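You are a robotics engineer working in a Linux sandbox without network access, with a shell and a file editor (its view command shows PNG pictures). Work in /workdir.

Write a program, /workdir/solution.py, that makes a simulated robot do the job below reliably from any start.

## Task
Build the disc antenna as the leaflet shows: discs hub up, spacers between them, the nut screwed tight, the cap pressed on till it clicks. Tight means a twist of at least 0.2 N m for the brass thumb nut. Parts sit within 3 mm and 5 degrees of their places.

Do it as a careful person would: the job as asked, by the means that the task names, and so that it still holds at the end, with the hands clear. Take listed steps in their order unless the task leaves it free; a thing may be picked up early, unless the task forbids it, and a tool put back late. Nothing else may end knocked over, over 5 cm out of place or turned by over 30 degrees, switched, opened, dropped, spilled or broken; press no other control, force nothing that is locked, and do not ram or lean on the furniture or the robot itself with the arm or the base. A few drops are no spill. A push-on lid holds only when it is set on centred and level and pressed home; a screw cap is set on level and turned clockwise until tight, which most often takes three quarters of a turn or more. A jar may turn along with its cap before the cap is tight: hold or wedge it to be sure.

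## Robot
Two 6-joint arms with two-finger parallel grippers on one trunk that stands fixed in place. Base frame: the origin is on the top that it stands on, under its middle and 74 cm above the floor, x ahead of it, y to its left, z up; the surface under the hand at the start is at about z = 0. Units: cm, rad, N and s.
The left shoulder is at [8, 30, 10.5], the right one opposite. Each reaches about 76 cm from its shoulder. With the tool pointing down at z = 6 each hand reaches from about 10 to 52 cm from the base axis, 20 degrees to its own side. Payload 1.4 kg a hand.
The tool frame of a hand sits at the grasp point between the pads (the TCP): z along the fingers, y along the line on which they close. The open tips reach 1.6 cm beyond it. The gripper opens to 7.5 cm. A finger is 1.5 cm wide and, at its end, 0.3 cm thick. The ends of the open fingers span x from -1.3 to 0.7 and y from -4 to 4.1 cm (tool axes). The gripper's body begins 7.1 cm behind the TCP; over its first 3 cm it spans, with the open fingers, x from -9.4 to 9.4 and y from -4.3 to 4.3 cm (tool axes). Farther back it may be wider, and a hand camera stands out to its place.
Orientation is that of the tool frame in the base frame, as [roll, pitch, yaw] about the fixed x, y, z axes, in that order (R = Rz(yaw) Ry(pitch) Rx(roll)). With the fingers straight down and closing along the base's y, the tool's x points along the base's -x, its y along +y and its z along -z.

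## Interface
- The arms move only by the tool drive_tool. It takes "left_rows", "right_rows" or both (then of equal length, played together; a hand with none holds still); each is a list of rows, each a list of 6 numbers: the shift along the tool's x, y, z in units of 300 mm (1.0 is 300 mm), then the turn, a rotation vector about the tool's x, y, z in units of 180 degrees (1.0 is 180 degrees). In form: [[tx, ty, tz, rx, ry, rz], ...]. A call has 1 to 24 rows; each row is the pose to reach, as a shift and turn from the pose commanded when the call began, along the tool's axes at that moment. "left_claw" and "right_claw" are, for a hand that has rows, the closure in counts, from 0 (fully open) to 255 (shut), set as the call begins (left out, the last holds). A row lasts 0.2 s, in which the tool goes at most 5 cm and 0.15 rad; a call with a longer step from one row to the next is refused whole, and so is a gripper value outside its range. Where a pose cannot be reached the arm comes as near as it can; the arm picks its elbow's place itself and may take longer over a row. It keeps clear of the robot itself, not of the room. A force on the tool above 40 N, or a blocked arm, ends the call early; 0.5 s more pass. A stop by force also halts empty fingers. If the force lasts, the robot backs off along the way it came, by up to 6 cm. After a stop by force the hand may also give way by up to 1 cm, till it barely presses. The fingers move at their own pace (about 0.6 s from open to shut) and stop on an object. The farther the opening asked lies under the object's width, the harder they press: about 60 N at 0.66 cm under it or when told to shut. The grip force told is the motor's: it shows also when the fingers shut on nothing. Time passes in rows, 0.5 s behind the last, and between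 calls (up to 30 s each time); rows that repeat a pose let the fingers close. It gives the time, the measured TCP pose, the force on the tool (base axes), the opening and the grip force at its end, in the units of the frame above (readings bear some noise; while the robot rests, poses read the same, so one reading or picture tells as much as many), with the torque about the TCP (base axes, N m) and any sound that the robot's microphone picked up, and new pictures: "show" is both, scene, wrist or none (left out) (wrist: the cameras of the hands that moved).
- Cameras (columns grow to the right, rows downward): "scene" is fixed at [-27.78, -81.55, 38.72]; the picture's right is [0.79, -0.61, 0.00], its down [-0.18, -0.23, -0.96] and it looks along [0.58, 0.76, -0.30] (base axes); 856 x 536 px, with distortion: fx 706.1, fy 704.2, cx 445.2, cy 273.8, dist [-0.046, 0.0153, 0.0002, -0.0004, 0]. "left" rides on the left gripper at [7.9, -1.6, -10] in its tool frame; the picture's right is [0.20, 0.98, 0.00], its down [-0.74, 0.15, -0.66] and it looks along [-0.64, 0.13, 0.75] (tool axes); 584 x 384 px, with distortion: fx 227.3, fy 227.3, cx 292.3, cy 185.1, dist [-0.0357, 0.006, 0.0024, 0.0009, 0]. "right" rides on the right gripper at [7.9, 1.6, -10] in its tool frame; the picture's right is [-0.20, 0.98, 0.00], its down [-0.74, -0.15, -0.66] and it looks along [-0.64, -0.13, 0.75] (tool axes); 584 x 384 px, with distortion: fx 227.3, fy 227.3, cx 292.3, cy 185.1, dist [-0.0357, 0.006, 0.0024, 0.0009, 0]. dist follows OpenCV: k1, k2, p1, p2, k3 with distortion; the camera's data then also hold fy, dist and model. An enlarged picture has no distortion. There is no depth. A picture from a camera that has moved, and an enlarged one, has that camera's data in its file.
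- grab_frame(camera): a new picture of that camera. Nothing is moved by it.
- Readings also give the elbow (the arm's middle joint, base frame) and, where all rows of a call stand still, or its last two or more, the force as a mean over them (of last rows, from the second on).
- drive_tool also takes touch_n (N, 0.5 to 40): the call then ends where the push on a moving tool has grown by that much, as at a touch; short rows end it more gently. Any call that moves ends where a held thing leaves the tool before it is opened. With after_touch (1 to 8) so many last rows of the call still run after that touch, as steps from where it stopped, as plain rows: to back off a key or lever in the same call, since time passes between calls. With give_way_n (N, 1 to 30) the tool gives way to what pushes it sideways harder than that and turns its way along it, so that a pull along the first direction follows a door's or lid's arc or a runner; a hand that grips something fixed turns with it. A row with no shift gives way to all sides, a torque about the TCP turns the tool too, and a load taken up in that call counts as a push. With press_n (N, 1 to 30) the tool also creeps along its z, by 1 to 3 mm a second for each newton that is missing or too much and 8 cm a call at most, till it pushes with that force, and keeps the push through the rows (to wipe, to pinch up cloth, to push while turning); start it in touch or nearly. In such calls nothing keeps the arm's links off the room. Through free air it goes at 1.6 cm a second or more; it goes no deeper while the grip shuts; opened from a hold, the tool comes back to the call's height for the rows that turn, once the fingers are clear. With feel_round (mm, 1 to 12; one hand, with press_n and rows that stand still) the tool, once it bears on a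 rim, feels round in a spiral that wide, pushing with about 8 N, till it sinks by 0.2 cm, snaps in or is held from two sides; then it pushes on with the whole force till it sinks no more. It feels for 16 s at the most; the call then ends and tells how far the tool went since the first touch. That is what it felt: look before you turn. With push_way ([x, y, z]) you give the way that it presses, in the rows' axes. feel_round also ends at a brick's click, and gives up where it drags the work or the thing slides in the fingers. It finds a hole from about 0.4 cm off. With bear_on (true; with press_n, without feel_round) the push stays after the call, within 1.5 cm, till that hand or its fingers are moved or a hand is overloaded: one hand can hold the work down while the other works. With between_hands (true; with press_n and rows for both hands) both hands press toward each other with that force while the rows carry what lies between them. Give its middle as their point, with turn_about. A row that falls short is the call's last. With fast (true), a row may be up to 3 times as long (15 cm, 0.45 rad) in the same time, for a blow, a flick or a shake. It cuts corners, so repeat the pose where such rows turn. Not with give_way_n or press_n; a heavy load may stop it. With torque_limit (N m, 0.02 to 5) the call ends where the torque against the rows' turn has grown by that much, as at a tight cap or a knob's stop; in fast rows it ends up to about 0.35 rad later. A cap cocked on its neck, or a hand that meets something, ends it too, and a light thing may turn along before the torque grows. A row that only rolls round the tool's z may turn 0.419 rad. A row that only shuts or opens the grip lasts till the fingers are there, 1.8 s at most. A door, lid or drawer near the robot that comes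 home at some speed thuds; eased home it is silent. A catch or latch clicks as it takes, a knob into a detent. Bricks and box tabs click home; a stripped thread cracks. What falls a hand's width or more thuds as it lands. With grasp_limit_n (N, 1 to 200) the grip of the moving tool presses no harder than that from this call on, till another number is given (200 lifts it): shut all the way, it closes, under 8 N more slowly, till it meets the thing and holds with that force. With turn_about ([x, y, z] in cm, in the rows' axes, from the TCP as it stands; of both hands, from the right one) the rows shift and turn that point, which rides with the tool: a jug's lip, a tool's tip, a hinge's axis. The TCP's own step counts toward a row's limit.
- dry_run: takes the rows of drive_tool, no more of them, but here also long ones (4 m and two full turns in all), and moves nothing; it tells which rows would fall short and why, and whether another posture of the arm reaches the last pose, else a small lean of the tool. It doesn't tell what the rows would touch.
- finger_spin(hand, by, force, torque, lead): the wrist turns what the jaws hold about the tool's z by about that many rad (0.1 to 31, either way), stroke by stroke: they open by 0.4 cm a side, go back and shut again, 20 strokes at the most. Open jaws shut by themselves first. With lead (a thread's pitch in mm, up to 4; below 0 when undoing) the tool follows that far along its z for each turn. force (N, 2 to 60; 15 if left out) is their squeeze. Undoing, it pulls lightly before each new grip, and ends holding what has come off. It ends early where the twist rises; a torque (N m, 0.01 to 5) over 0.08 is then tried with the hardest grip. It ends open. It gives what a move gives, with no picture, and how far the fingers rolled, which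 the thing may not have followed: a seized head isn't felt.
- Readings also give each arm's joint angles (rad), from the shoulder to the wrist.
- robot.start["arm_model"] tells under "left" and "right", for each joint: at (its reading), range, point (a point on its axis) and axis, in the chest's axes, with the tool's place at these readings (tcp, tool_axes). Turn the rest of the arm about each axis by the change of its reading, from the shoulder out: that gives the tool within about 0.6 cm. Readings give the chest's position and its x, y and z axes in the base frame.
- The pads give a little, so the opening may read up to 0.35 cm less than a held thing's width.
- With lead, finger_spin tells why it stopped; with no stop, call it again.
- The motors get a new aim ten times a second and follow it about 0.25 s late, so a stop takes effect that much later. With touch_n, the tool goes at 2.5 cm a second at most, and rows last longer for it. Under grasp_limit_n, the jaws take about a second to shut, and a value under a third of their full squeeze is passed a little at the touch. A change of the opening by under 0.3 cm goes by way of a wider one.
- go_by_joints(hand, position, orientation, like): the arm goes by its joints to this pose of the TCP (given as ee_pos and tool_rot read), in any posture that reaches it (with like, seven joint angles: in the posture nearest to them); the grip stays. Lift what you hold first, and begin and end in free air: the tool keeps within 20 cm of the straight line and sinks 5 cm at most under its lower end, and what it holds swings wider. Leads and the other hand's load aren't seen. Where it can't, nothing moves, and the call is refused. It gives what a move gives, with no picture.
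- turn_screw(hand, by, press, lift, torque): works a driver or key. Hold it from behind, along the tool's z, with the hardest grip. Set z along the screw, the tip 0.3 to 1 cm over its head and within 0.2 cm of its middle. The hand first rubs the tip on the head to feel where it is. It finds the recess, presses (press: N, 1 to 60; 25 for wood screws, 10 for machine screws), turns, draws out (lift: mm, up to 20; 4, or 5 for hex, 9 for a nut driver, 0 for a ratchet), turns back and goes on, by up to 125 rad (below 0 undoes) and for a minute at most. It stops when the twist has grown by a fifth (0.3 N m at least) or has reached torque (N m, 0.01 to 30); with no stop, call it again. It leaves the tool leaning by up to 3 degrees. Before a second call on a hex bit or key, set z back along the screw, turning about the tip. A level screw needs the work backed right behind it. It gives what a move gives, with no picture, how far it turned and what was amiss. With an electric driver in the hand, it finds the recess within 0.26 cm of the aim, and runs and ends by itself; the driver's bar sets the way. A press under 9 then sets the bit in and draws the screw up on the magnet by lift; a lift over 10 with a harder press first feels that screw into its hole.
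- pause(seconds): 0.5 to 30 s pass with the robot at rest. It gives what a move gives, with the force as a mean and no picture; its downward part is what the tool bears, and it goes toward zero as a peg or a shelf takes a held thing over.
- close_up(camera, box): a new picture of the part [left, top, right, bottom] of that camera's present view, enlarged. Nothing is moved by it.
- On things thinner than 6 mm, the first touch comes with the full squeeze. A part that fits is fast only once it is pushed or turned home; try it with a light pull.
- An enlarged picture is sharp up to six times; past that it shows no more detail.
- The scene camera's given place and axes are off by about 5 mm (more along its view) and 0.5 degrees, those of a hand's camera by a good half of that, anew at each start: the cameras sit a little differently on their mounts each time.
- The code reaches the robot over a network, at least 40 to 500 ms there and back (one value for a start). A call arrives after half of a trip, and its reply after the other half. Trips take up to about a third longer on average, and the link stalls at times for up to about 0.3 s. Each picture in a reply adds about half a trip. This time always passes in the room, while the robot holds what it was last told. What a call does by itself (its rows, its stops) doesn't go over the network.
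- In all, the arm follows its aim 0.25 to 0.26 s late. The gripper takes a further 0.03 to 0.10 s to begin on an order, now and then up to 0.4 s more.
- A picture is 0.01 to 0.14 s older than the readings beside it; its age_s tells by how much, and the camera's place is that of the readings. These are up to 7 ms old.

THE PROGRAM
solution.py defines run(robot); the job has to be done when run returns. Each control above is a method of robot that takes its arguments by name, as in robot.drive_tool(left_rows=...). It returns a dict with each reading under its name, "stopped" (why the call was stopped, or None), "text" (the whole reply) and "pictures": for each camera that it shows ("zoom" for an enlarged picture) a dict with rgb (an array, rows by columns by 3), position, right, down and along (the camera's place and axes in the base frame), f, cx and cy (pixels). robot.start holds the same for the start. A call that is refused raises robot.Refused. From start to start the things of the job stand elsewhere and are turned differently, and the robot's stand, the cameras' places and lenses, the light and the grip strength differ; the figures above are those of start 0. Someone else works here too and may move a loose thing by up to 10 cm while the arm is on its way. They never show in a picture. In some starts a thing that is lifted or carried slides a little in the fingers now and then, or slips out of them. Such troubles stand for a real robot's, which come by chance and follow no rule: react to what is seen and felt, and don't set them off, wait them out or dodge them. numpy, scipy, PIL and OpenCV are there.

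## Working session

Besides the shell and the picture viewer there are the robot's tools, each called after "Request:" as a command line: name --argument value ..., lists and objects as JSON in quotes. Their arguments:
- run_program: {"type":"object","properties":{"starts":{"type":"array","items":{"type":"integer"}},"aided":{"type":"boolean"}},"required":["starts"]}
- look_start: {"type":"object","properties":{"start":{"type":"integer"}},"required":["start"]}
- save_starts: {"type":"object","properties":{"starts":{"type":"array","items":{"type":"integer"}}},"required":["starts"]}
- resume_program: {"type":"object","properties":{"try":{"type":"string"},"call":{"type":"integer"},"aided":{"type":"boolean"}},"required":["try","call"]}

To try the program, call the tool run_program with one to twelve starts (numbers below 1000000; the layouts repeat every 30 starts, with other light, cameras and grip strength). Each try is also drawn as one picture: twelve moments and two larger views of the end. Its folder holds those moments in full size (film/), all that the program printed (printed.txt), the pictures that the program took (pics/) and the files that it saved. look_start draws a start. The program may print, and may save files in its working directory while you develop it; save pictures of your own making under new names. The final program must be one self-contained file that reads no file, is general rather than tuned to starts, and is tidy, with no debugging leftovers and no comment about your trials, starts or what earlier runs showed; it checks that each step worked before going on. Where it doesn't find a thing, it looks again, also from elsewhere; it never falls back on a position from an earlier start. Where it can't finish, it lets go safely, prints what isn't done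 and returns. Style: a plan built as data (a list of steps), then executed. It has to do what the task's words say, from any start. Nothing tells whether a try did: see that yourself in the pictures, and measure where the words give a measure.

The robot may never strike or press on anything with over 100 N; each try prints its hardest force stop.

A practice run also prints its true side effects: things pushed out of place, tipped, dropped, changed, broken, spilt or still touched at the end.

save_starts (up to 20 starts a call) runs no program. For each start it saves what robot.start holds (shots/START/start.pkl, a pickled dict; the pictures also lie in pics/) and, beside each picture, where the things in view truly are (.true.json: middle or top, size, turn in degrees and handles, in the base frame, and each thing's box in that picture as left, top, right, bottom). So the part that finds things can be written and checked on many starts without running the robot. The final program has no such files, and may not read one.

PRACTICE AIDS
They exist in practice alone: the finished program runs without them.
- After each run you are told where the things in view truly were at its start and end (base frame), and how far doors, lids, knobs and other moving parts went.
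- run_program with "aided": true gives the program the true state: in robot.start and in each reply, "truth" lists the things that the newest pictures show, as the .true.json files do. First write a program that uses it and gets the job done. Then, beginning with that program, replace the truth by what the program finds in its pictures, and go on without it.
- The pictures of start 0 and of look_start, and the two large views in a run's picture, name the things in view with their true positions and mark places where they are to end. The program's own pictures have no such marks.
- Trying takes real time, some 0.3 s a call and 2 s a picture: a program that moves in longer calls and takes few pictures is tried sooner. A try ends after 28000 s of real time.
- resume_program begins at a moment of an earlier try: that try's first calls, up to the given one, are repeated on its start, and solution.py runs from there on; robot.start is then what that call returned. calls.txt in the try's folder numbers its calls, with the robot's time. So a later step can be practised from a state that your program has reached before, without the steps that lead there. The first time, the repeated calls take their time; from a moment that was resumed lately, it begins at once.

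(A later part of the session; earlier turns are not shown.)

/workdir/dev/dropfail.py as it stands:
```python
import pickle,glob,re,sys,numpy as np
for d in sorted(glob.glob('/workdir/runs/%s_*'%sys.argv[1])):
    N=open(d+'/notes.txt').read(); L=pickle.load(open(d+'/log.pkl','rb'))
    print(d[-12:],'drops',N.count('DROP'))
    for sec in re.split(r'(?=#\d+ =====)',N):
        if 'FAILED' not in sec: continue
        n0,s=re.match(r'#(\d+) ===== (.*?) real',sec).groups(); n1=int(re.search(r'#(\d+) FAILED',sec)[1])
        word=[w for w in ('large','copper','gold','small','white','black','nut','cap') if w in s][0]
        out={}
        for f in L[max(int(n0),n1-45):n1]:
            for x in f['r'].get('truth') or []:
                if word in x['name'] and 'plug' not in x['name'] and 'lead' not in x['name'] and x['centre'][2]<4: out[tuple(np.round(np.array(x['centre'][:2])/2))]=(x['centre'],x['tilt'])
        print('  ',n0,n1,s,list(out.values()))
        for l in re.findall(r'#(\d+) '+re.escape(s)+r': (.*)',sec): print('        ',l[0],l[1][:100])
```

```bash
cd /workdir && cat src/b_shapes.py
```

```text
# ---------------------------------------------------------------- the rod and the fingers

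GROOVES = -0.26 - 0.1 * np.arange(27)
THREAD_END = -2.985
SHAFT = Solid([(0.295, 0.295, -2.95, -0.35)], rims=False)
ROD_END = Solid([(0.295, 0.295, -2.95, -0.3), (0.24, 0.195, -0.3, 0.0)], [(0.195, 0.0)], rims=False)


def match_thread(view, fit, spread, step):
    """Shift a rod along itself and along the view until its grooves and their ends meet the picture's."""
    tip, axis = fit.base, fit.axis
    toward = unit(np.cross(np.cross(axis, view.eye - tip), axis))
    a = np.linspace(-0.7, 0.7, 21)[:, None]
    heights = np.arange(-3.6 - spread, 0.6 + spread, 0.004)
    pixels = view.project(tip + heights[:, None, None] * axis
                          + 0.28 * (toward * np.cos(a) + np.cross(axis, toward) * np.sin(a)))
    seen = view.clear(pixels, 1).all(1)
    light = np.log(sample(view.rgb, pixels).sum(-1) + 30).mean(1)
    dark = ndimage.gaussian_filter1d(light, 10) - light
    dip = dark - (np.roll(dark, 12) + np.roll(dark, -12)) / 2
    groove, end = (np.tanh(dip / 0.04) - 0.4) * seen, 2 * np.tanh(dark / 0.25) * seen
    front = tip + 0.26 * toward + axis * SHAFT.middle
    distance = norm(front - view.eye)
    stretch = np.exp(np.arange(-spread, spread, step) / distance)[:, None, None]
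    shift = np.arange(-spread, spread, step / 4)[:, None]

    def total(values, places):
        return np.interp(SHAFT.middle + shift + (places - SHAFT.middle) / stretch, heights, values).sum(2)

    score = total(groove, GROOVES) + total(end, np.array([THREAD_END]))
    peaks, _ = ndimage.label(score > score.max() - 1.5)
    i, j = ndimage.center_of_mass(score - score.max() + 1.5, peaks, peaks.flat[score.argmax()])
    moved = view.eye + (front + axis * (j * step / 4 - spread) - view.eye) * np.exp((i * step - spread) / distance)
    return Fit(tip + moved - front, axis, score.max())


def find_rod(view, tip, axis, spread):
    """The threaded end of the rod within spread cm of a guess, or None. The fit's base is the rod's tip.

    The grooves tell the range, given how the rod tips toward the camera; that is left as guessed.
    """
    def sides(place, shift_sd):
        return fit_solid(rippled, SHAFT, place, axis, shift_sd, 3 * DEG, 8, 0.02 * DEG)

    rippled = view.with_ripple(np.diff(view.project(tip - np.outer([1.45, 1.55], axis)), axis=0)[0])
    places = likely_places(rippled, ROD_END, tip, axis, spread, 5)[0] + [tip]
    rough = best_fit(match_thread(view, sides(place, 0.2), spread + 0.3, 0.04) for place in places)
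    side = nodding(view, rough.base, axis)[3:]
    outlines = [sides(rough.base + side * off, 0.08) for off in (0, -0.15, 0.15, -0.3, 0.3)]
    fit, outline = max(((match_thread(view, each, 0.5, 0.01), each) for each in outlines),
                       key=lambda pair: pair[0].score / 12 + pair[1].score)
    if fit.score < 4 or outline.score < 0.35:
        return None
    sight = view.eye - fit.base - fit.axis * ROD_END.middle
    range_sd, roll_sd = 0.04 * (18 / fit.score) ** 3, 0.2 * DEG / outline.score ** 2
    slips = np.array([np.r_[sight / np.tan(angle(sight, fit.axis)), side] * 5 * DEG,
                      np.r_[0, 0, 0, np.cross(side, fit.axis)] * roll_sd, np.r_[0, 0, 0, fit.axis],
                      np.r_[unit(sight) * range_sd, 0, 0, 0], np.r_[side * 0.02, 0, 0, 0],
                      np.r_[fit.axis * 0.08, 0, 0, 0]])
    fit.certainty = inverse(slips.T @ slips)
    return fit


class Fingertip:
    """The outline of a finger's end, from the middle of its pad, in tool axes."""

    radius, middle, height = 0.4, 0.8, 1.6
    LINES = np.array([[[0.59, 0, 1.55], [-0.46, 0, 1.57]], [[-0.46, 0, 1.57], [-1.4, 0, 0.57]],
                      [[0.64, 0.262, 1.49], [0.68, 0.51, 0.0]], [[0.59, 0.01, 1.55], [0.59, 0.24, 1.56]]])
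    SECTIONS = [(1.57, -0.46, 0.65, 0.29), (-0.6, -2.5, 0.8, 0.65), (-3.5, -5.5, 1.0, 1.8), (-6.5, -9.4, 1.2, 2.7)]

    def __init__(self, side):
        self.mirror = np.array([1.0, side, 1.0])

    def edges(self, base, axis, eye, step):
        points, ways = [], []
        for a, b in self.LINES * self.mirror:
            t = np.linspace(0.1, 0.9, 3 + int(norm(b - a) / step))[:, None]
            points.append(base + a + (b - a) * t)
            ways.append(unit(b - a) + 0 * t)
        return np.vstack(points), np.vstack(ways)

    def pad(self, width):
        return np.array([0.0, width / 2, 0.0]) * self.mirror

    def bodies(self, width):
        cuts = [[[x, y, z] for x in (back, front) for y in (0, thick)] for z, back, front, thick in self.SECTIONS]
        return [np.array(a + b) * self.mirror + self.pad(width) for a, b in zip(cuts, cuts[1:])]


FINGERS = (Fingertip(1), Fingertip(-1))
RAIL = np.array([[x, y, z] for x in (-9.4, 1.2) for y in (-4.8, 4.8) for z in (-5.6, -11.0)])
PAD_CORNER = np.array([0.59, 0.0, 1.55])
FINGER_BALLS = [(0.0, 0.15, 1.1, 0.5), (-0.6, 0.3, -0.4, 1.1), (-0.5, 0.7, -2.5, 1.4), (-3.0, 0.7, -2.7, 1.4),
                (-0.5, 1.2, -5.3, 1.8), (-4.2, 1.2, -5.5, 1.8), (-7.8, 1.2, -6.0, 1.8)]
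BODY_BALLS = ([(x, y, -8.6, 2.2) for x in (-0.8, -4.3, -7.8) for y in (-3, 0, 3)]
              + [(-4.3, 0, z, 3.3) for z in (-12, -15, -18)])
CAMERA_BALLS = [(8.7, -10.9, 1.7), (6.0, -11.5, 1.0), (3.0, -12.0, 1.2)]


# ---------------------------------------------------------------- the parts

class Kind:
    """A kind of part: its shape and colour, the diameter that is gripped, and how low the fingers reach on it."""

    def __init__(self, name, solid, colour, width, grip_level, axis_sd):
        self.name, self.solid, self.colour = name, solid, colour
        self.width, self.grip_level, self.axis_sd = width, grip_level, axis_sd * DEG

    def has_colour(self, view, fit):
        """Whether what lies within a fit has the right colour. That tells the small parts, which are shaped alike."""
        inside = view.cover(self.solid.bodies(fit.base, fit.axis))
        around = cv2.dilate(inside, np.ones((41, 41), np.uint8)) - inside
        own, other = (view.rgb[mask > view.blocked] + 3 for mask in (inside, around))
        if self.solid.radius > 1 or not len(own) or not len(other):
            return True
        (red, green, _), floor = np.median(own, 0), np.median(other[:, 1])
        pale = np.percentile(own[:, 0], 85) > min(1.2 * floor, 200) and green > 0.6 * floor
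        return self.colour == ("red" if red > 1.7 * green else "pale" if pale else "black")


def disc(name, radius, colour):
    solid = Solid([(radius, radius, 0, 0.15), (0.79, 0.79, 0.15, 1.19)], [(0.33, 1.19), (0.385, 1.19)])
    return Kind(name, solid, colour, 1.58, 0.3, 0.2)


LARGE_DISC = disc("large silver disc", 4.8, "pale")
COPPER_DISC = disc("copper disc", 3.4, "copper")
GOLD_DISC = disc("gold disc", 2.7, "gold")
SMALL_DISC = disc("small silver disc", 2.1, "pale")
WHITE_SPACER = Kind("white spacer", Solid([(0.75, 0.75, 0, 1.09)], [(0.36, 1.09)]), "pale", 1.5, 0.2, 1.5)
BLACK_SPACER = Kind("black spacer", Solid([(0.745, 0.745, 0, 2.0)], [(0.39, 2.0)]), "black", 1.5, 0.8, 1.0)
NUT = Kind("brass thumb nut", Solid([(0.8, 0.8, 0, 0.45), (1.297, 1.297, 0.45, 1.4)], [(0.33, 1.4)]),
           "gold", 2.6, 0.35, 1.0)
CAP = Kind("red cap", Solid([(0.7, 0.7, 0, 1.3), (0.7, 0.52, 1.3, 1.575)], [(0.7, 0.03), (0.7, 1.025), (0.52, 1.575)],
                            rims=False), "red", 1.4, 0.45, 4.0)
KINDS = (LARGE_DISC, COPPER_DISC, GOLD_DISC, SMALL_DISC, WHITE_SPACER, BLACK_SPACER, NUT, CAP)
PEG = Solid([(0.25, 0.25, 0, 0.55), (0.25, 0.16, 0.55, 0.7)], [(0.25, 0), (0.16, 0.7)], rims=False)
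SMALL_PLATE = Solid(SMALL_DISC.solid.cones[:1])

TRAY_FLOOR, TRAY_RIM, FOOT_SIDE, FOOT_TOP, COLLAR_TOP, ROD_TOP = 0.4, 1.1, 11.0, 1.5, 2.6, 20.7
BENCH_HALF = 55.0


class Loose:
    """A part on the bench: where it is, the level of the floor under it, and the things round it.

    These are posts whose places are measured from the part. A flat part is known to stand upright on that floor.
    """

    def __init__(self, kind, base, floor, around=()):
        self.kind, self.base, self.axis, self.flat = kind, base, UP, True
        self.floor, self.around = floor, list(around)

    def middle(self):
        return self.base + self.axis * self.kind.solid.middle

    def is_lying(self):
        return self.axis[2] < 0.5

    def posts(self):
        return np.reshape(self.around, (-1, 4)) + np.r_[self.middle()[:2], 0, 0]


def find_askew(view, part, spread):
    """The best fit of a part that may have come to lie tilted or on its side."""
    solid, fits = part.kind.solid, []
    ways = [(12, 6), (25, 8)] + [(90, 16)] * (solid.radius < 2)
    axes = [spin(heading(2 * np.pi * i / count) * tilt * DEG) @ UP for tilt, count in [(0, 1)] + ways
            for i in range(count)]
    for axis in axes:
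        fit = find_solid(view, solid, part.middle() - axis * solid.middle, axis, spread, 10 * DEG, 1)
        fit = fit_solid(view, solid, fit.base, fit.axis, 1.0, 10 * DEG, 6)
        if -0.7 < np.vstack(solid.bodies(fit.base, fit.axis))[:, 2].min() - part.floor < 1.6:
            fits.append(fit)
    return best_fit(fits + [Fit(part.base, UP)])


def pegs_beside(view, solid, base):
    """The tray's pegs next to an upright part, as posts measured from that part."""
    view.block(solid.bodies(base, UP), 6)
    places, reach = likely_places(view, PEG, base, UP, solid.radius + 2.2, 6)
    middle = UP * PEG.middle
    fits = [fit_solid(view, PEG, view.on_level(view.project(place + middle), (base + middle)[2]) - middle, UP,
                      0.15, 0.01, reach) for place in places]
    return [(*(fit.base - base)[:2], PEG.radius, TRAY_FLOOR + PEG.height) for fit in fits
            if fit.score > 0.42 and 0.27 < norm(fit.base - base) - solid.radius < 2.5]


def hand_grey(view):
    """The colour in which the grey rail of the hand shows in a whole picture."""
    return view.rgb[335:375, 230:350].reshape(-1, 3).mean(0) + 3


def colour_masks(rgb, grey, seen):
    """Sort pixels by colour."""
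    rgb = rgb + 3
    red = np.log(rgb[..., 0] / rgb[..., 1] * grey[1] / grey[0])
    blue = np.log(rgb[..., 2] / rgb[..., 1] * grey[1] / grey[2])
    bench = red < -0.13
    light = rgb[..., 1] / np.median(rgb[..., 1][seen & bench] if (seen & bench).any() else rgb[..., 1])
    warm = ~bench & (red - blue > 0.36)
    plain = ~bench & ~warm
    masks = {"pale": plain & (light > 0.85), "black": (plain & (light < 0.95)) | (~warm & (light < 0.45)),
             "red": warm & (red > 0.3) & (blue > -0.45 * red), "gold": warm & (blue < -1.8 * red),
             "copper": warm & (blue <= -0.45 * red) & (blue >= -1.8 * red),
             "tray": bench & (blue < 0.02), "table": bench & (blue >= 0.02)}
    return {name: mask & seen for name, mask in masks.items()}


class Map:
    """A whole picture laid out on a level plane, sorted by colour."""

    CORNER, SIZE, CELL = np.array([-2.0, -66.0]), (64, 132), 0.125

    def __init__(self, view, level):
        self.view, self.level = view, level
        grid = self.place(np.stack(np.indices([int(n / self.CELL) for n in self.SIZE]), -1))
        pixels = view.project(grid)
        way = grid - view.eye
        self.seen = view.clear(pixels, 2) & (way @ view.axes[:, 2] > 0.5 * norm(way, axis=-1)) & (
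            norm(way, axis=-1) < 2.6 * view.eye[2] + 5)
        self.masks = colour_masks(sample(view.rgb, pixels), hand_grey(view), self.seen)

    def place(self, cells):
        return np.concatenate([self.CORNER + cells * self.CELL, 0 * cells[..., :1] + self.level], -1)

    def share(self, mask, point, *radii):
        """How much of some circles round a point lies in a mask."""
        rings = np.array([[point + heading(a) * r for a in np.arange(24) * np.pi / 12] for r in radii])
        return sample(np.float32(mask), ((rings[..., :2] - self.CORNER) / self.CELL)[..., ::-1]).mean()

    def blots(self, mask):
        """The middles and radii of the round patches of a mask."""
        mask = ndimage.binary_closing(mask, iterations=1)
        holes, count = ndimage.label(~mask)
        mask |= (np.bincount(holes.ravel(), minlength=count + 1) * self.CELL ** 2 < 3.0)[holes]
        depth = cv2.GaussianBlur(cv2.distanceTransform(np.uint8(mask), cv2.DIST_L2, 5), (0, 0), 1.0) * self.CELL
        cells = np.argwhere((depth == ndimage.maximum_filter(depth, 9)) & (depth > 0.4) & (depth < 7))
        blots = []
        for cell in sorted(cells, key=lambda c: -depth[tuple(c)]):
            if all(norm(self.place(cell) - point) > radius + 0.5 for point, radius in blots):
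                blots.append((self.place(cell), depth[tuple(cell)] + 0.06))
        return blots

    def sightings(self):
        """What may be parts: (how doubtful, kind, where its underside would be), the surest first."""
        found = []
        patches = [(colour, self.masks[colour]) for colour in sorted({kind.colour for kind in KINDS})]
        patches += [("pale", self.masks["pale"] | self.masks["table"]),
                    ("any", self.seen & ~self.masks["tray"] & ~self.masks["table"])]
        for colour, mask in patches:
            for point, radius in self.blots(mask):
                same, tray, table = (self.share(m, point, 1.3 * radius + 0.6, 1.3 * radius + 1.3) for m in (
                    mask, self.masks["tray"], self.masks["table"]))
                floor = TRAY_FLOOR if tray > table else 0.0
                pixel = self.view.project(point)
                base = at_level(self.view.on_level(pixel, floor + (0.15 if radius > 1.7 else 0.8)), floor)
                for kind in KINDS:
                    misfit = abs(radius - kind.solid.radius) / (0.22 + 0.15 * kind.solid.radius)
                    doubt = misfit + 4 * same + 3 * (1 - tray - table) + 0.6 * table + 0.5 * (colour == "any")
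                    if (kind.colour == colour or colour == "any" and kind.solid.radius > 1) and misfit < 1.5:
                        found.append((doubt, kind, base))
        sightings = []
        for doubt, kind, base in sorted(found, key=lambda f: f[0]):
            if doubt < 2.5 and not any(norm(base - place) < 1.4 if other is kind else
                                       norm(base - place) < other.solid.radius - 1.5 * kind.solid.radius
                                       for _, other, place in sightings):
                sightings.append((doubt, kind, base))
        return sightings

    def surroundings(self, sightings, kind, base):
        """The other parts and the rim of a tray round a part, as posts measured from it."""
        tray, table = (ndimage.binary_opening(self.masks[name], iterations=3) for name in ("tray", "table"))
        rim = self.place(np.argwhere(tray & ndimage.binary_dilation(table, iterations=2))[::3]) - base
        return [(x, y, 0.2, TRAY_RIM) for x, y, _ in rim if kind.solid.radius - 0.3 < np.hypot(x, y) < 4] + [
            (*(place - base)[:2], max(cone[:2]), place[2] + cone[3])
            for doubt, other, place in sightings for cone in other.solid.cones
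            if doubt < 1.4 and norm(place - base) > kind.solid.radius + 0.6]

    def foot(self):
        """How well the best dark square on the bench fits the antenna's foot, and its middle."""
        shrink = 4
        size = (self.seen.shape[1] // shrink, self.seen.shape[0] // shrink)
        dark, bench = (cv2.resize(np.float32(mask), size, interpolation=cv2.INTER_AREA) for mask in (
            self.masks["black"], self.masks["table"] | self.masks["tray"]))
        offsets = (np.stack(np.indices((41, 41)), -1) - 20) * shrink * self.CELL
        best = (0.0, None)
        for yaw in np.arange(0, 90, 7.5) * DEG:
            out = np.abs(offsets @ spin(UP * yaw)[:2, :2]).max(-1) - FOOT_SIDE / 2
            rim, around = np.float32((out < 0) & (out > -1.5)), np.float32((out > 0.5) & (out < 2.0))
            score = (cv2.filter2D(dark - bench, -1, rim / rim.sum(), borderType=cv2.BORDER_CONSTANT)
                     + cv2.filter2D(bench - dark, -1, around / around.sum(), borderType=cv2.BORDER_CONSTANT)) / 2
            _, top, _, (column, row) = cv2.minMaxLoc(score)
            if top > best[0]:
                best = (top, self.place((np.array([row, column]) + 0.5) * shrink - 0.5))
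        return best
```

```bash
cd /workdir && cat src/c_arm.py
```

```text
# ---------------------------------------------------------------- the arms

class Trouble(Exception):
    """A step did not work out; the message says what was seen or felt."""


class Chain:
    """The kinematics of an arm's six joints. The elbow is kept from being stretched."""

    LEAST_BEND = 0.42

    def __init__(self, model, chest):
        self.used = [i for i, axis in enumerate(model["axis"]) if norm(axis) > 0.5]
        self.at, self.limits = np.array(model["at"])[self.used], np.array(model["range"])[self.used]
        self.limits[2, 0] = self.LEAST_BEND
        self.points = np.array(model["point"])[self.used] + chest
        self.axes = unit(np.array(model["axis"])[self.used])
        self.tool = pose_of(np.array(model["tcp"]) + chest, spin(rotvec(np.array(model["tool_axes"]).T)))

    def place(self, joints):
        """The axes of the joints, a point on each, and the tool's pose."""
        link, axes, points = np.eye(4), [], []
        for axis, point, turn in zip(self.axes, self.points, joints - self.at):
            axes.append(link[:3, :3] @ axis)
            points.append(carry(link, point))
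            link = link @ turn_about(point, spin(axis * turn))
        return np.array(axes), np.array(points), link @ self.tool

    def solve(self, pose, joints, spare=0.0):
        """The joint angles that come nearest to a pose, and whether they reach it."""
        weight, low, high = np.array([1, 1, 1, 20, 20, 20.0]), self.limits[:, 0] + spare, self.limits[:, 1] - spare
        for _ in range(40):
            axes, points, tool = self.place(joints)
            miss = gap_between(tool, pose) * weight
            slopes = np.hstack([np.cross(axes, tool[:3, 3] - points), axes]) * weight
            slopes[np.where(slopes @ miss < 0, joints <= low, joints >= high)] = 0
            step = np.linalg.solve(slopes @ slopes.T + (0.1 + miss @ miss) * np.eye(6), slopes @ miss)
            before, joints = joints, np.clip(joints + step, low, high)
            if norm(joints - before) < 1e-4:
                break
        return joints, norm(miss) < 0.05


class Arm:
    """An arm with its camera. Poses are those on the table, as far as the arm has learnt its own errors.

    One filter holds these errors, each in units of its likely size, and last the place of the rod.
    """

    PLAY = np.array([0.08, 0.15, 0.2, 0.62, 0.45, 0.5]) * DEG

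    def __init__(self, robot, side):
        self.robot, self.side, self.sign = robot, side, 1 if side == "left" else -1
        self.chain = Chain(robot.start["arm_model"][side], np.array(robot.start["chest position"]))
        self.root = self.chain.points[0] * [1, 1, 0]
        self.read(robot.start)
        self.order, self.aim, self.push, self.droop = self.reading, self.joints, np.zeros(6), np.zeros(6)
        count = len(self.error_modes(self.joints)[0]) + 2
        self.errors, self.doubt = np.zeros(count), np.eye(count)
        self.lens = robot.start["pictures"][side]
        self.mount = self.told_mount = inverse(self.reading) @ self.camera_pose(self.lens)
        self.pictures = 1
        self.load = self.held = self.taken_from = None
        self.overreach, self.sounds = 0.03, []

    def read(self, reply):
        self.reply = reply
        self.reading = pose_of(reply[self.side + "_ee_pos"],
                               Rotation.from_euler("xyz", reply[self.side + "_tool_rot"]).as_matrix())
        self.joints = self.chain.solve(self.reading, np.array(reply[self.side + "_joint angles"])[self.chain.used])[0]
        self.width = reply[self.side + "_width"]

    # -------- learning its errors

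    def error_modes(self, joints):
        """What each error does: a turn, a point on that turn's axis, and a shift.

        The arm stands askew, its joints are offset and sag, the hand sits askew, and up at the rod all is a bit other.
        """
        axes, points, tool = self.chain.place(joints)
        tcp, nothing = tool[:3, 3], np.zeros(3)
        sags = (np.cross(tcp - points, -UP) * axes).sum(1) / 30 * [0, 0.5, 0.5, 0.5, 0, 0]
        raised = np.clip((tcp[2] - 9) / 5, 0, 1) * np.clip((tool[2, 2] + 0.98) / 0.06, 0, 1)
        turns = [(axis * size, self.root) for axis, size in zip(np.eye(3), (0.3, 0.5))]
        for axis, point, offset, sag in zip(axes, points, (0.4, 0.6, 0.8, 1.3, 1.6, 2.5), sags):
            turns += [(axis * offset, point), (axis * sag, point)]
        turns += [(axis * 0.3, tcp) for axis in (*tool[:3, :3].T, axes[3] * raised, np.cross(axes[3], UP) * raised)]
        shifts = [UP * 0.3, UP * 0.12 * raised, *tool[:3, :3].T * 0.15]
        return np.array([(turn * DEG, point, nothing) for turn, point in turns]
                        + [(nothing, nothing, shift) for shift in shifts]).swapaxes(0, 1)

    def correction(self, joints):
        """What takes a pose as it is read to the pose on the table."""
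        turns, points, shifts = self.error_modes(joints)
        total = pose_of(self.errors[:-2] @ shifts, np.eye(3))
        for turn, point in zip(turns * self.errors[:-2, None], points):
            if turn.any():
                total = total @ turn_about(point, spin(turn))
        return total

    @property
    def pose(self):
        return self.correction(self.joints) @ self.reading

    @property
    def rod(self):
        """Where this arm takes the rod's tip to be."""
        return np.r_[self.errors[-2:], ROD_TOP]

    def expect_rod(self, place):
        """Forget where the rod was; it is about here."""
        self.errors[-2:] = place[:2]
        self.doubt[-2:, :] = self.doubt[:, -2:] = 0
        self.doubt[-2:, -2:] = np.eye(2) * 3.0 ** 2

    def distrust(self):
        """Be ready to learn the errors anew."""
        self.doubt = (self.doubt + np.eye(len(self.errors))) / 2

    def allow_creep(self, distance):
        self.doubt[-2:, -2:] += np.eye(2) * distance ** 2

    def learn(self, fit, solid, level, axis_sd=0.0, on_rod=False, level_sd=0.0):
        """Learn from a thing that stands upright at a known level. Gives its fit anew, or None if it doesn't."""
        middle = fit.base + fit.axis * solid.middle
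        turns, points, shifts = self.error_modes(self.joints)
        rows = slice(0 if on_rod else 2, 5)
        slopes = np.vstack([np.c_[np.cross(turns, middle - points) + shifts, turns[:, :2]], -np.eye(5)[:2]]).T[rows]
        miss = np.r_[np.r_[self.rod[:2], level + solid.middle] - middle, np.cross(fit.axis, UP)[:2]][rows]
        blur = inverse(fit.certainty + np.eye(6)) + np.diag([0, 0, level_sd, axis_sd, axis_sd, 0]) ** 2
        play = np.diag(np.repeat([0.05, 0.15 * DEG] if on_rod else [0.12, 0.35 * DEG], 3) ** 2)
        pull = np.linalg.solve(slopes @ self.doubt @ slopes.T + (blur + play)[rows, rows],
                               np.c_[miss, slopes @ self.doubt])
        note('      learn', miss * np.array([1, 1, 1, 57.3, 57.3])[rows], 'chi %.1f' % (miss @ pull[:, 0]))  # DEBUG
        if miss @ pull[:, 0] > 35:
            return None
        before = self.correction(self.joints)
        self.errors = self.errors + self.doubt @ slopes.T @ pull[:, 0]
        self.doubt = self.doubt - self.doubt @ slopes.T @ pull[:, 1:]
        motion = blur[:, rows] @ pull[:, 0]
        axis = spin(motion[3:]) @ fit.axis
        return Fit(middle + motion[:3] - axis * solid.middle, axis, fit.score).carried(
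            self.correction(self.joints) @ inverse(before))

    # -------- moving

    def joints_for(self, pose, near=None, spare=0.0):
        """The joint readings at a pose, and whether the arm reaches it with so much to spare."""
        if near is None:
            away = pose[:3, 3] - 15 * pose[:3, 2] - self.root
            near = np.array([np.arctan2(away[1], away[0]), 0.3, 1.4, 0.9, 1.57, 0.0])
        for _ in range(2):
            near, reached = self.chain.solve(inverse(self.correction(near)) @ pose, near, spare)
        return near, reached

    def pose_at(self, joints):
        return self.correction(joints) @ self.chain.place(joints)[2]

    def send(self, orders, opening=None, **limits):
        """Command these poses in turn. Tells whether nothing stopped the arm."""
        if opening is not None:
            limits[self.side + "_claw"] = int(np.clip(round((7.5 - opening) * 34), 0, 255))
        for batch in (orders[first:first + 24] for first in range(0, len(orders), 24)):
            steps = [inverse(self.order) @ pose for pose in batch]
            rows = [np.r_[step[:3, 3] / 30, rotvec(step[:3, :3]) / np.pi].tolist() for step in steps]
            self.read(self.robot.drive_tool(**{self.side + "_rows": rows}, **limits))
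            if self.reply.get("heard"):
                self.sounds.append((self.reply["t"], str(self.reply["heard"])))
            if self.reply["stopped"] or "out of reach" in self.reply["text"]:
                self.order, self.aim, self.push = self.order_left(batch), self.joints, np.zeros(6)
                return False
            self.order = batch[-1]
        return True

    def order_left(self, orders):
        """The command that holds after a call that ended early: where it stopped, or as near to a row as it came."""
        short = re.search(r"row (\d+):.* short by ([\d.]+) cm and ([\d.]+) rad", self.reply["text"])
        if self.reply["stopped"] or not short:
            return self.reading
        last = orders[int(short[1]) - 1]
        gap = gap_between(last, self.reading).reshape(2, 3)
        share = np.minimum([float(short[2]), float(short[3])] / (norm(gap, axis=1) + 1e-9), 1)
        return nudged(last, (gap * share[:, None]).ravel())

    def drive(self, path, free, **limits):
        """Go through joint angles, aiming beyond each joint's play. In free air, learn how the joints droop."""
        self.aim = self.joints if free else self.aim
        orders = [self.order]
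        for joints in path:
            self.push = np.clip(self.push + (joints - self.aim) / (0.1 * DEG), -1, 1)
            self.aim = joints
            orders += line(orders[-1], self.chain.place(joints + self.PLAY * self.push + self.droop)[2], 4.8, 0.145)
        arrived = self.send(orders[1:] + orders[-1:], **limits)
        if arrived and free:
            self.droop = self.droop + np.clip(0.4 * (self.aim - self.joints), -0.5 * DEG, 0.5 * DEG)
        return arrived

    def move(self, *poses, step=2.0, free=True, **limits):
        """Go in straight lines."""
        path = [self.joints if free else self.aim]
        for pose in poses:
            for waypoint in line(self.pose_at(path[-1]), pose, step, 0.11):
                path.append(self.joints_for(waypoint, path[-1])[0])
        return self.drive(path[1:], free, **limits)

    def route(self, *poses):
        """Joint angles for a long way, on which the joints turn evenly."""
        path = [self.joints]
        for pose in poses:
            start, goal = path[-1], self.joints_for(pose)[0]
            tools = [self.chain.place(joints)[2] for joints in np.linspace(start, goal, 7)]
            count = 1.2 * sum(norm(gap_between(a, b).reshape(2, 3), axis=1) for a, b in zip(tools, tools[1:]))
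            path += list(np.linspace(start, goal, int((count / [4.0, 0.12]).max()) + 2)[1:])
        return path[1:] + path[-1:]

    def grip(self, opening):
        return self.send([self.order] * 4, opening)

    def require(self, arrived):
        if not arrived:
            raise Trouble(f"the {self.side} arm did not get there: {self.reply['stopped'] or 'out of reach'}")

    def bearing(self, point):
        return np.arctan2(*(point - self.root)[1::-1])

    def azimuth(self, near=0.0):
        """The azimuth toward which the fingers lean, within half a turn of a given one."""
        return near + np.arctan2(*(self.pose[:3, 2] @ spin(UP * near))[1::-1])

    def twist(self, point):
        """The torque on the hand about the upright through a point."""
        lever = (self.pose[:3, 3] - point) / 100
        return self.reply[self.side + "_wrist_torque"][2] + np.cross(lever, self.reply[self.side + "_force"])[2]

    def balls(self, joints, width):
        """Balls that cover the hand with what it holds, and balls that cover the forearm."""
        hand = [(x, side * (y + width / 2), z, radius) for x, y, z, radius in FINGER_BALLS for side in (1, -1)]
        hand += BODY_BALLS + [(x, -0.2 * self.sign * x, z, radius) for x, z, radius in CAMERA_BALLS]
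        if self.load:
            ring = np.array([heading(a) for a in np.arange(8) * np.pi / 4]) @ upright_frame(self.held.axis).T
            hand += [(*point, 0.6) for point in self.held.base + ring * (self.load.solid.radius - 0.4)]
        _, points, tool = self.chain.place(joints)
        hand = np.vstack([np.c_[carry(tool, np.array(hand)[:, :3]), np.array(hand)[:, 3]], (*points[4], 5.0)])
        forearm = np.c_[np.linspace(points[2], points[3], 7), np.full(7, 4.0)]
        correction = self.correction(joints)
        return [np.c_[carry(correction, balls[:, :3]), balls[:, 3]] for balls in (hand, forearm)]

    # -------- looking

    @staticmethod
    def camera_pose(picture):
        axes = np.array([picture["right"], picture["down"], picture["along"]], float).T
        return pose_of(picture["position"], spin(rotvec(axes)))

    def view(self, picture, tool):
        camera = tool @ self.mount
        view = View(picture, camera[:3, 3], camera[:3, :3])
        view.tool = tool
        return view

    def placed(self, picture, fingers=True):
        """The view of a new picture. Its camera's place tells the tool's, by how the two differ on average."""
        camera = self.camera_pose(picture)
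        self.pictures += 1
        self.told_mount = nudged(self.told_mount,
                                 gap_between(self.told_mount, inverse(self.reading) @ camera) / self.pictures)
        view = self.view(picture, self.correction(self.joints) @ camera @ inverse(self.told_mount))
        if fingers:
            view.block([carry(view.tool, body) for body in [RAIL] + FINGERS[0].bodies(self.width)
                        + FINGERS[1].bodies(self.width)])
        return view

    def look(self):
        return self.placed(self.robot.grab_frame(camera=self.side)["pictures"][self.side])

    def look_at(self, points, margin, fingers=True):
        """An enlarged picture of these points and so many cm around them."""
        wide = self.view(self.lens, self.pose)
        pixels = wide.project(points)
        border = margin * wide.scale(np.mean(points, 0))
        low, high = pixels.min(0) - border, pixels.max(0) + border
        size = wide.size * np.clip(((high - low) / wide.size).max(), 1 / 6, 1)
        corner = np.clip((low + high - size) / 2, 0, wide.size - size)
        box = [int(round(v)) for v in (*corner, *(corner + size))]
        return self.placed(self.robot.close_up(camera=self.side, box=box)["pictures"]["zoom"], fingers)

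    def find_own_fingers(self):
        """Measure where the camera sits against the open fingers. Tells whether both were seen well."""
        certainty, pull = np.eye(3) / 0.3 ** 2, np.zeros(3)
        for finger in FINGERS:
            pad = finger.pad(self.width)
            picture = self.look_at(carry(self.pose, [pad + [0, 0, 0.9]]), 0, fingers=False).picture
            fit = find_solid(self.view(picture, np.eye(4)), finger, pad, UP, 1.1, 1e-3)
            if fit.score < 0.7:
                return False
            certainty += fit.certainty[:3, :3]
            pull += fit.certainty[:3, :3] @ (fit.base - pad)
        self.mount = shifted(self.mount, -np.linalg.solve(certainty, pull))
        return True
```

```bash
cd /workdir && cat dev/drops.py dev/hook.py dev/tail.py dev/offline.py mk.sh; python dev/dropfail.py 046 | cut -c1-220 | head -80
```

```text
import random
_line_up = Job.line_up
def line_up(self, arm):
    if getattr(self, 'dropped', None) != self.index:
        self.dropped = self.index
        self.meet_rod(arm)
        goal = self.aside(arm, shifted(self.on_rod(arm, Fit(arm.rod, UP)), UP * 1.6), 6.7)
        path = arm.route(self.risen(arm, arm.pose), goal)
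        k = random.randint(3, len(path) - 2)
        arm.drive(path[:k], True)
        note('DROP', arm.load.name, k, len(path), arm.pose[:3, 3], 'rod', arm.rod)
        arm.drive(path[k:k + 5], True, opening=arm.load.width + 0.6)
        arm.load = arm.held = None
        raise Trouble('dropped')
    return _line_up(self, arm)
Job.line_up = line_up
ATTEMPTS = 5
def print(*a, **k):
    if 'file' not in k: _print('#%d' % SPY.n, *a, file=NOTES, flush=True)
    else: _print(*a, **k)
def main(robot):
    job, troubles = Job(robot), (Trouble, robot.Refused, ValueError, cv2.error)
    for step in PLAN:
        if step[1] is Job.tighten: continue
        if step[3] is CAP: step = (step[0], lambda j, a, k: j.line_up(j.fetch(a, k)), step[2], CAP)
        if step[3] is NUT: step = (step[0], lambda j, a, k: (j.line_up(h := j.fetch(a, k)), j.withdraw(h), j.put_back(h), j.park(h)), step[2], NUT)
        if not carry_out(job, step, troubles):
            note('FAILED', step[0]); _print('FAILED', SPY.n, step[0])
            try: job.regroup(); job.let_go()
            except troubles as t: note('letgo', t)

# ======== development only ========
import pickle, time, os
np.set_printoptions(precision=2, suppress=True, linewidth=220)
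LOG = []; NOTES = open('notes.txt', 'w'); SPY = None
def note(*a):
    print('#%d' % SPY.n, *[('%.2f' % x if isinstance(x, (float, np.floating)) else x) for x in a], file=NOTES, flush=True)
_print = print
def print(*a, **k):
    if 'file' not in k: _print('#%d' % SPY.n, *a, file=NOTES, flush=True); _print('#%d' % SPY.n, *[str(x)[:150] for x in a])
    else: _print(*a, **k)
class Spy:
    def __init__(s, robot): s.robot = robot; s.start = robot.start; s.Refused = robot.Refused; s.n = 0
    def __getattr__(s, name):
        f = getattr(s.robot, name)
        def call(**kw):
            r = f(**kw); s.n += 1
            for p in (r.get('pictures') or {}).values(): p['call'] = s.n
            LOG.append(dict(n=s.n, name=name, kw=kw, r={k: v for k, v in r.items() if k != 'pictures'}))
            extra = [l for l in r['text'].split('\n') if name in ('drive_tool', 'pause') and not l.startswith(('t:', 'left_', 'right_', 'chest', 'left joints', 'right joints', 'stops so far'))]
            extra = [l.split(';')[0][:150].replace('hand out of reach, approached as far as the arm can', 'OOR') for l in extra]
            if extra: note('!!', extra)
            return r
        return call
def save(): pickle.dump(LOG, open('log.pkl', 'wb'))
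def overlay(name, v, items):
    im = v.picture['rgb'][..., ::-1].copy()
    for solid, fit in items:
        P = solid.edges(fit.base, fit.axis, v.eye, 8 / v.scale(fit.base))[0]
        px = v.project(P); ok = v.clear(px)
        for (x, y), o in zip(px, ok):
            if abs(x) < 1e4 and abs(y) < 1e4: cv2.circle(im, (int(x * 16), int(y * 16)), 12, (255, 0, 255) if o else (0, 255, 255), -1, cv2.LINE_AA, 4)
    pic = dict(v.picture); pic['rgb'] = cv2.imencode('.png', pic['rgb'])[1]
    pickle.dump(dict(picture=pic, eye=v.eye, axes=v.axes, blocked=np.packbits(v.blocked > 0), tool=v.tool, fits=[(f.base, f.axis, f.score) for _, f in items]), open('o%04d_%s.pkl' % (v.picture.get('call', 0), name), 'wb'))
    cv2.imwrite('o%04d_%s.jpg' % (v.picture.get('call', 0), name), im)
def freeze(v):
    if isinstance(v, Fit): return ('Fit', v.__dict__)
    if isinstance(v, Kind): return ('Kind', KINDS.index(v))
    if isinstance(v, Arm): return ('Arm', v.side)
    if isinstance(v, (list, tuple, set)): return (type(v).__name__, [freeze(x) for x in v])
    return ('', v)
def thaw(t, J):
    k, v = t
    return Fit(**v) if k == 'Fit' else KINDS[v] if k == 'Kind' else J.arms[v] if k == 'Arm' else [thaw(x, J) for x in v] if k == 'list' else tuple(thaw(x, J) for x in v) if k == 'tuple' else {thaw(x, J) for x in v} if k == 'set' else v
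def checkpoint(J, index):
    for a in J.arms.values(): a.lens = {k: (v if k != 'rgb' else np.zeros_like(v)) for k, v in a.lens.items()}
    st = dict(n=SPY.n, index=index, start={k: v for k, v in SPY.start.items() if k != 'pictures'}, job={k: freeze(v) for k, v in J.__dict__.items() if k != 'arms'},
              arms={s: {k: freeze(v) for k, v in a.__dict__.items() if k not in ('robot', 'chain')} for s, a in J.arms.items()})
    import gzip; pickle.dump(st, gzip.open('cp%04d.gz' % SPY.n, 'wb'))
def restore(robot, path):
    import gzip; st = pickle.load(gzip.open(path, 'rb')); robot.start = dict(st['start'], pictures={s: st['arms'][s]['lens'][1] for s in st['arms']}); robot.n = st['n']
    J = Job(robot); J.__dict__.update({k: thaw(v, J) for k, v in st['job'].items()})
    for s, a in J.arms.items(): a.__dict__.update({k: thaw(v, J) for k, v in st['arms'][s].items()})
    return J, st['index']
_run, _carry_out, _regroup = run, carry_out, Job.regroup
def carry_out(job, step, troubles):
    job.index = [p[0] for p in PLAN].index(step[0])
    note('=====', step[0], 'real %.0f' % (time.time() - T0), 'cpu %.0f' % time.process_time()); checkpoint(job, job.index)
    return _carry_out(job, step, troubles)
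def regroup(self): checkpoint(self, self.index); _regroup(self)
Job.regroup = regroup
RESUME = None
def run(robot):
    global SPY, T0, Job
    SPY = Spy(robot); T0 = time.time()
    try:
        if 'main' in globals(): return main(SPY)
        if RESUME:
            J, index = restore(SPY, RESUME); keep = J.brought_by
            if J.attempt or keep or any(a.load for a in J.arms.values()):
                J.attempt += 1
            for step in PLAN[index:]:
                if not carry_out(J, step, (Trouble, robot.Refused)): print('FAILED', step[0]); return
            print('built')
        else: _run(SPY)
    finally: save()
_sor = Job.start_on_rod
def start_on_rod(self, arm):
    if arm.load is WHITE_SPACER:
        self.line_up(arm)
        raise Trouble('forced')
    return _sor(self, arm)
Job.start_on_rod = start_on_rod
import sys,gzip,pickle; sys.path[:0]=['/workdir']
import builtins
src=''.join(open('/workdir/src/'+f).read() for f in ('a_geom.py','b_shapes.py','c_arm.py','d_job.py'))
hook=open('/workdir/dev/hook.py').read()
exec(src); exec(hook[hook.index('def freeze'):hook.index('_run, _carry_out')]); note=lambda *a: print(*a); overlay=lambda *a: None
np.set_printoptions(precision=2, suppress=True, linewidth=220)
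class R: pass
def job(path): return restore(R(),path)[0]
#!/bin/bash
# mk.sh [dev tail files...]; with none, the final program
cd /workdir
if [ $# = 0 ]; then cat src/*.py | grep -v '# DEBUG$' > solution.py; else cat src/*.py "$@" > solution.py; fi
python -m pyflakes solution.py 2>/dev/null; python -m py_compile solution.py && rm -rf __pycache__
046_start181 drops 13
   490 573 put on the second black spacer [([35.4, -9.2, 1.0], 0), ([39.9, -43.7, 0.7], 90)]
         507 dropped
         540 the black spacer is no longer seen where it was
         551 the black spacer is no longer seen where it was
         562 the black spacer is no longer seen where it was
         573 the black spacer is no longer seen where it was
046_start182 drops 12
   176 382 put on the copper disc [([28.0, -7.9, 2.0], 26)]
         193 dropped
         241 no copper disc is in sight and in reach
         288 no copper disc is in sight and in reach
         335 no copper disc is in sight and in reach
         382 no copper disc is in sight and in reach
   958 1226 put on the third small silver disc [([28.9, 3.1, 0.6], 180)]
         1010 no small silver disc is in sight and in reach
         1064 no small silver disc is in sight and in reach
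         1118 no small silver disc is in sight and in reach
         1172 no small silver disc is in sight and in reach
         1226 no small silver disc is in sight and in reach
046_start184 drops 13
   834 932 press on the cap till it clicks [([44.0, -23.0, 0.8], 0)]
         853 dropped
         867 the red cap is no longer seen where it was
         885 the fingers do not shut on the red cap: they stand 1.53 cm apart
         911 the fingers do not shut on the red cap: they stand 1.51 cm apart
         932 the red cap is no longer seen where it was
046_start187 drops 12
   510 610 put on the second black spacer [([28.8, 5.6, 1.0], 0), ([37.1, -11.2, 1.2], 99)]
         527 dropped
         547 the black spacer is no longer seen where it was
         568 the black spacer is no longer seen where it was
         589 the black spacer is no longer seen where it was
         610 the black spacer is no longer seen where it was
   677 779 put on the third black spacer [([28.8, 5.6, 1.0], 0), ([37.1, -11.2, 1.2], 99)]
         695 the black spacer is no longer seen where it was
         716 the black spacer is no longer seen where it was
         737 the black spacer is no longer seen where it was
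         757 the black spacer is no longer seen where it was
         779 the black spacer is no longer seen where it was
046_start190 drops 11
   241 384 put on the second white spacer [([20.8, -5.4, 0.7], 90)]
         289 the fingers do not get down beside the white spacer
         312 the fingers do not get down beside the white spacer
         337 the fingers do not get down beside the white spacer
         360 the fingers do not get down beside the white spacer
         384 the fingers do not get down beside the white spacer
   724 810 put on the third black spacer [([17.5, -36.7, 0.7], 90)]
         738 the fingers do not get down beside the black spacer
         756 the fingers do not get down beside the black spacer
         774 the fingers do not get down beside the black spacer
         792 the fingers do not get down beside the black spacer
         810 the fingers do not get down beside the black spacer
   814 1060 put on the third small silver disc [([40.5, -17.4, 1.0], 180)]
         831 dropped
         889 no small silver disc is in sight and in reach
         946 no small silver disc is in sight and in reach
         1003 no small silver disc is in sight and in reach
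         1060 no small silver disc is in sight and in reach
046_start193 drops 12
   756 1038 put on the third small silver disc [([34.5, 20.1, 1.0], 180)]
         811 no small silver disc is in sight and in reach
         868 no small silver disc is in sight and in reach
         925 no small silver disc is in sight and in reach
         982 no small silver disc is in sight and in reach
         1038 no small silver disc is in sight and in reach
046_start196 drops 13
   785 1036 put on the third small silver disc [([41.5, -17.0, 1.0], 180)]
         802 dropped
         862 no small silver disc is in sight and in reach
         920 no small silver disc is in sight and in reach
         978 no small silver disc is in sight and in reach
         1036 no small silver disc is in sight and in reach
046_start200 drops 13
```

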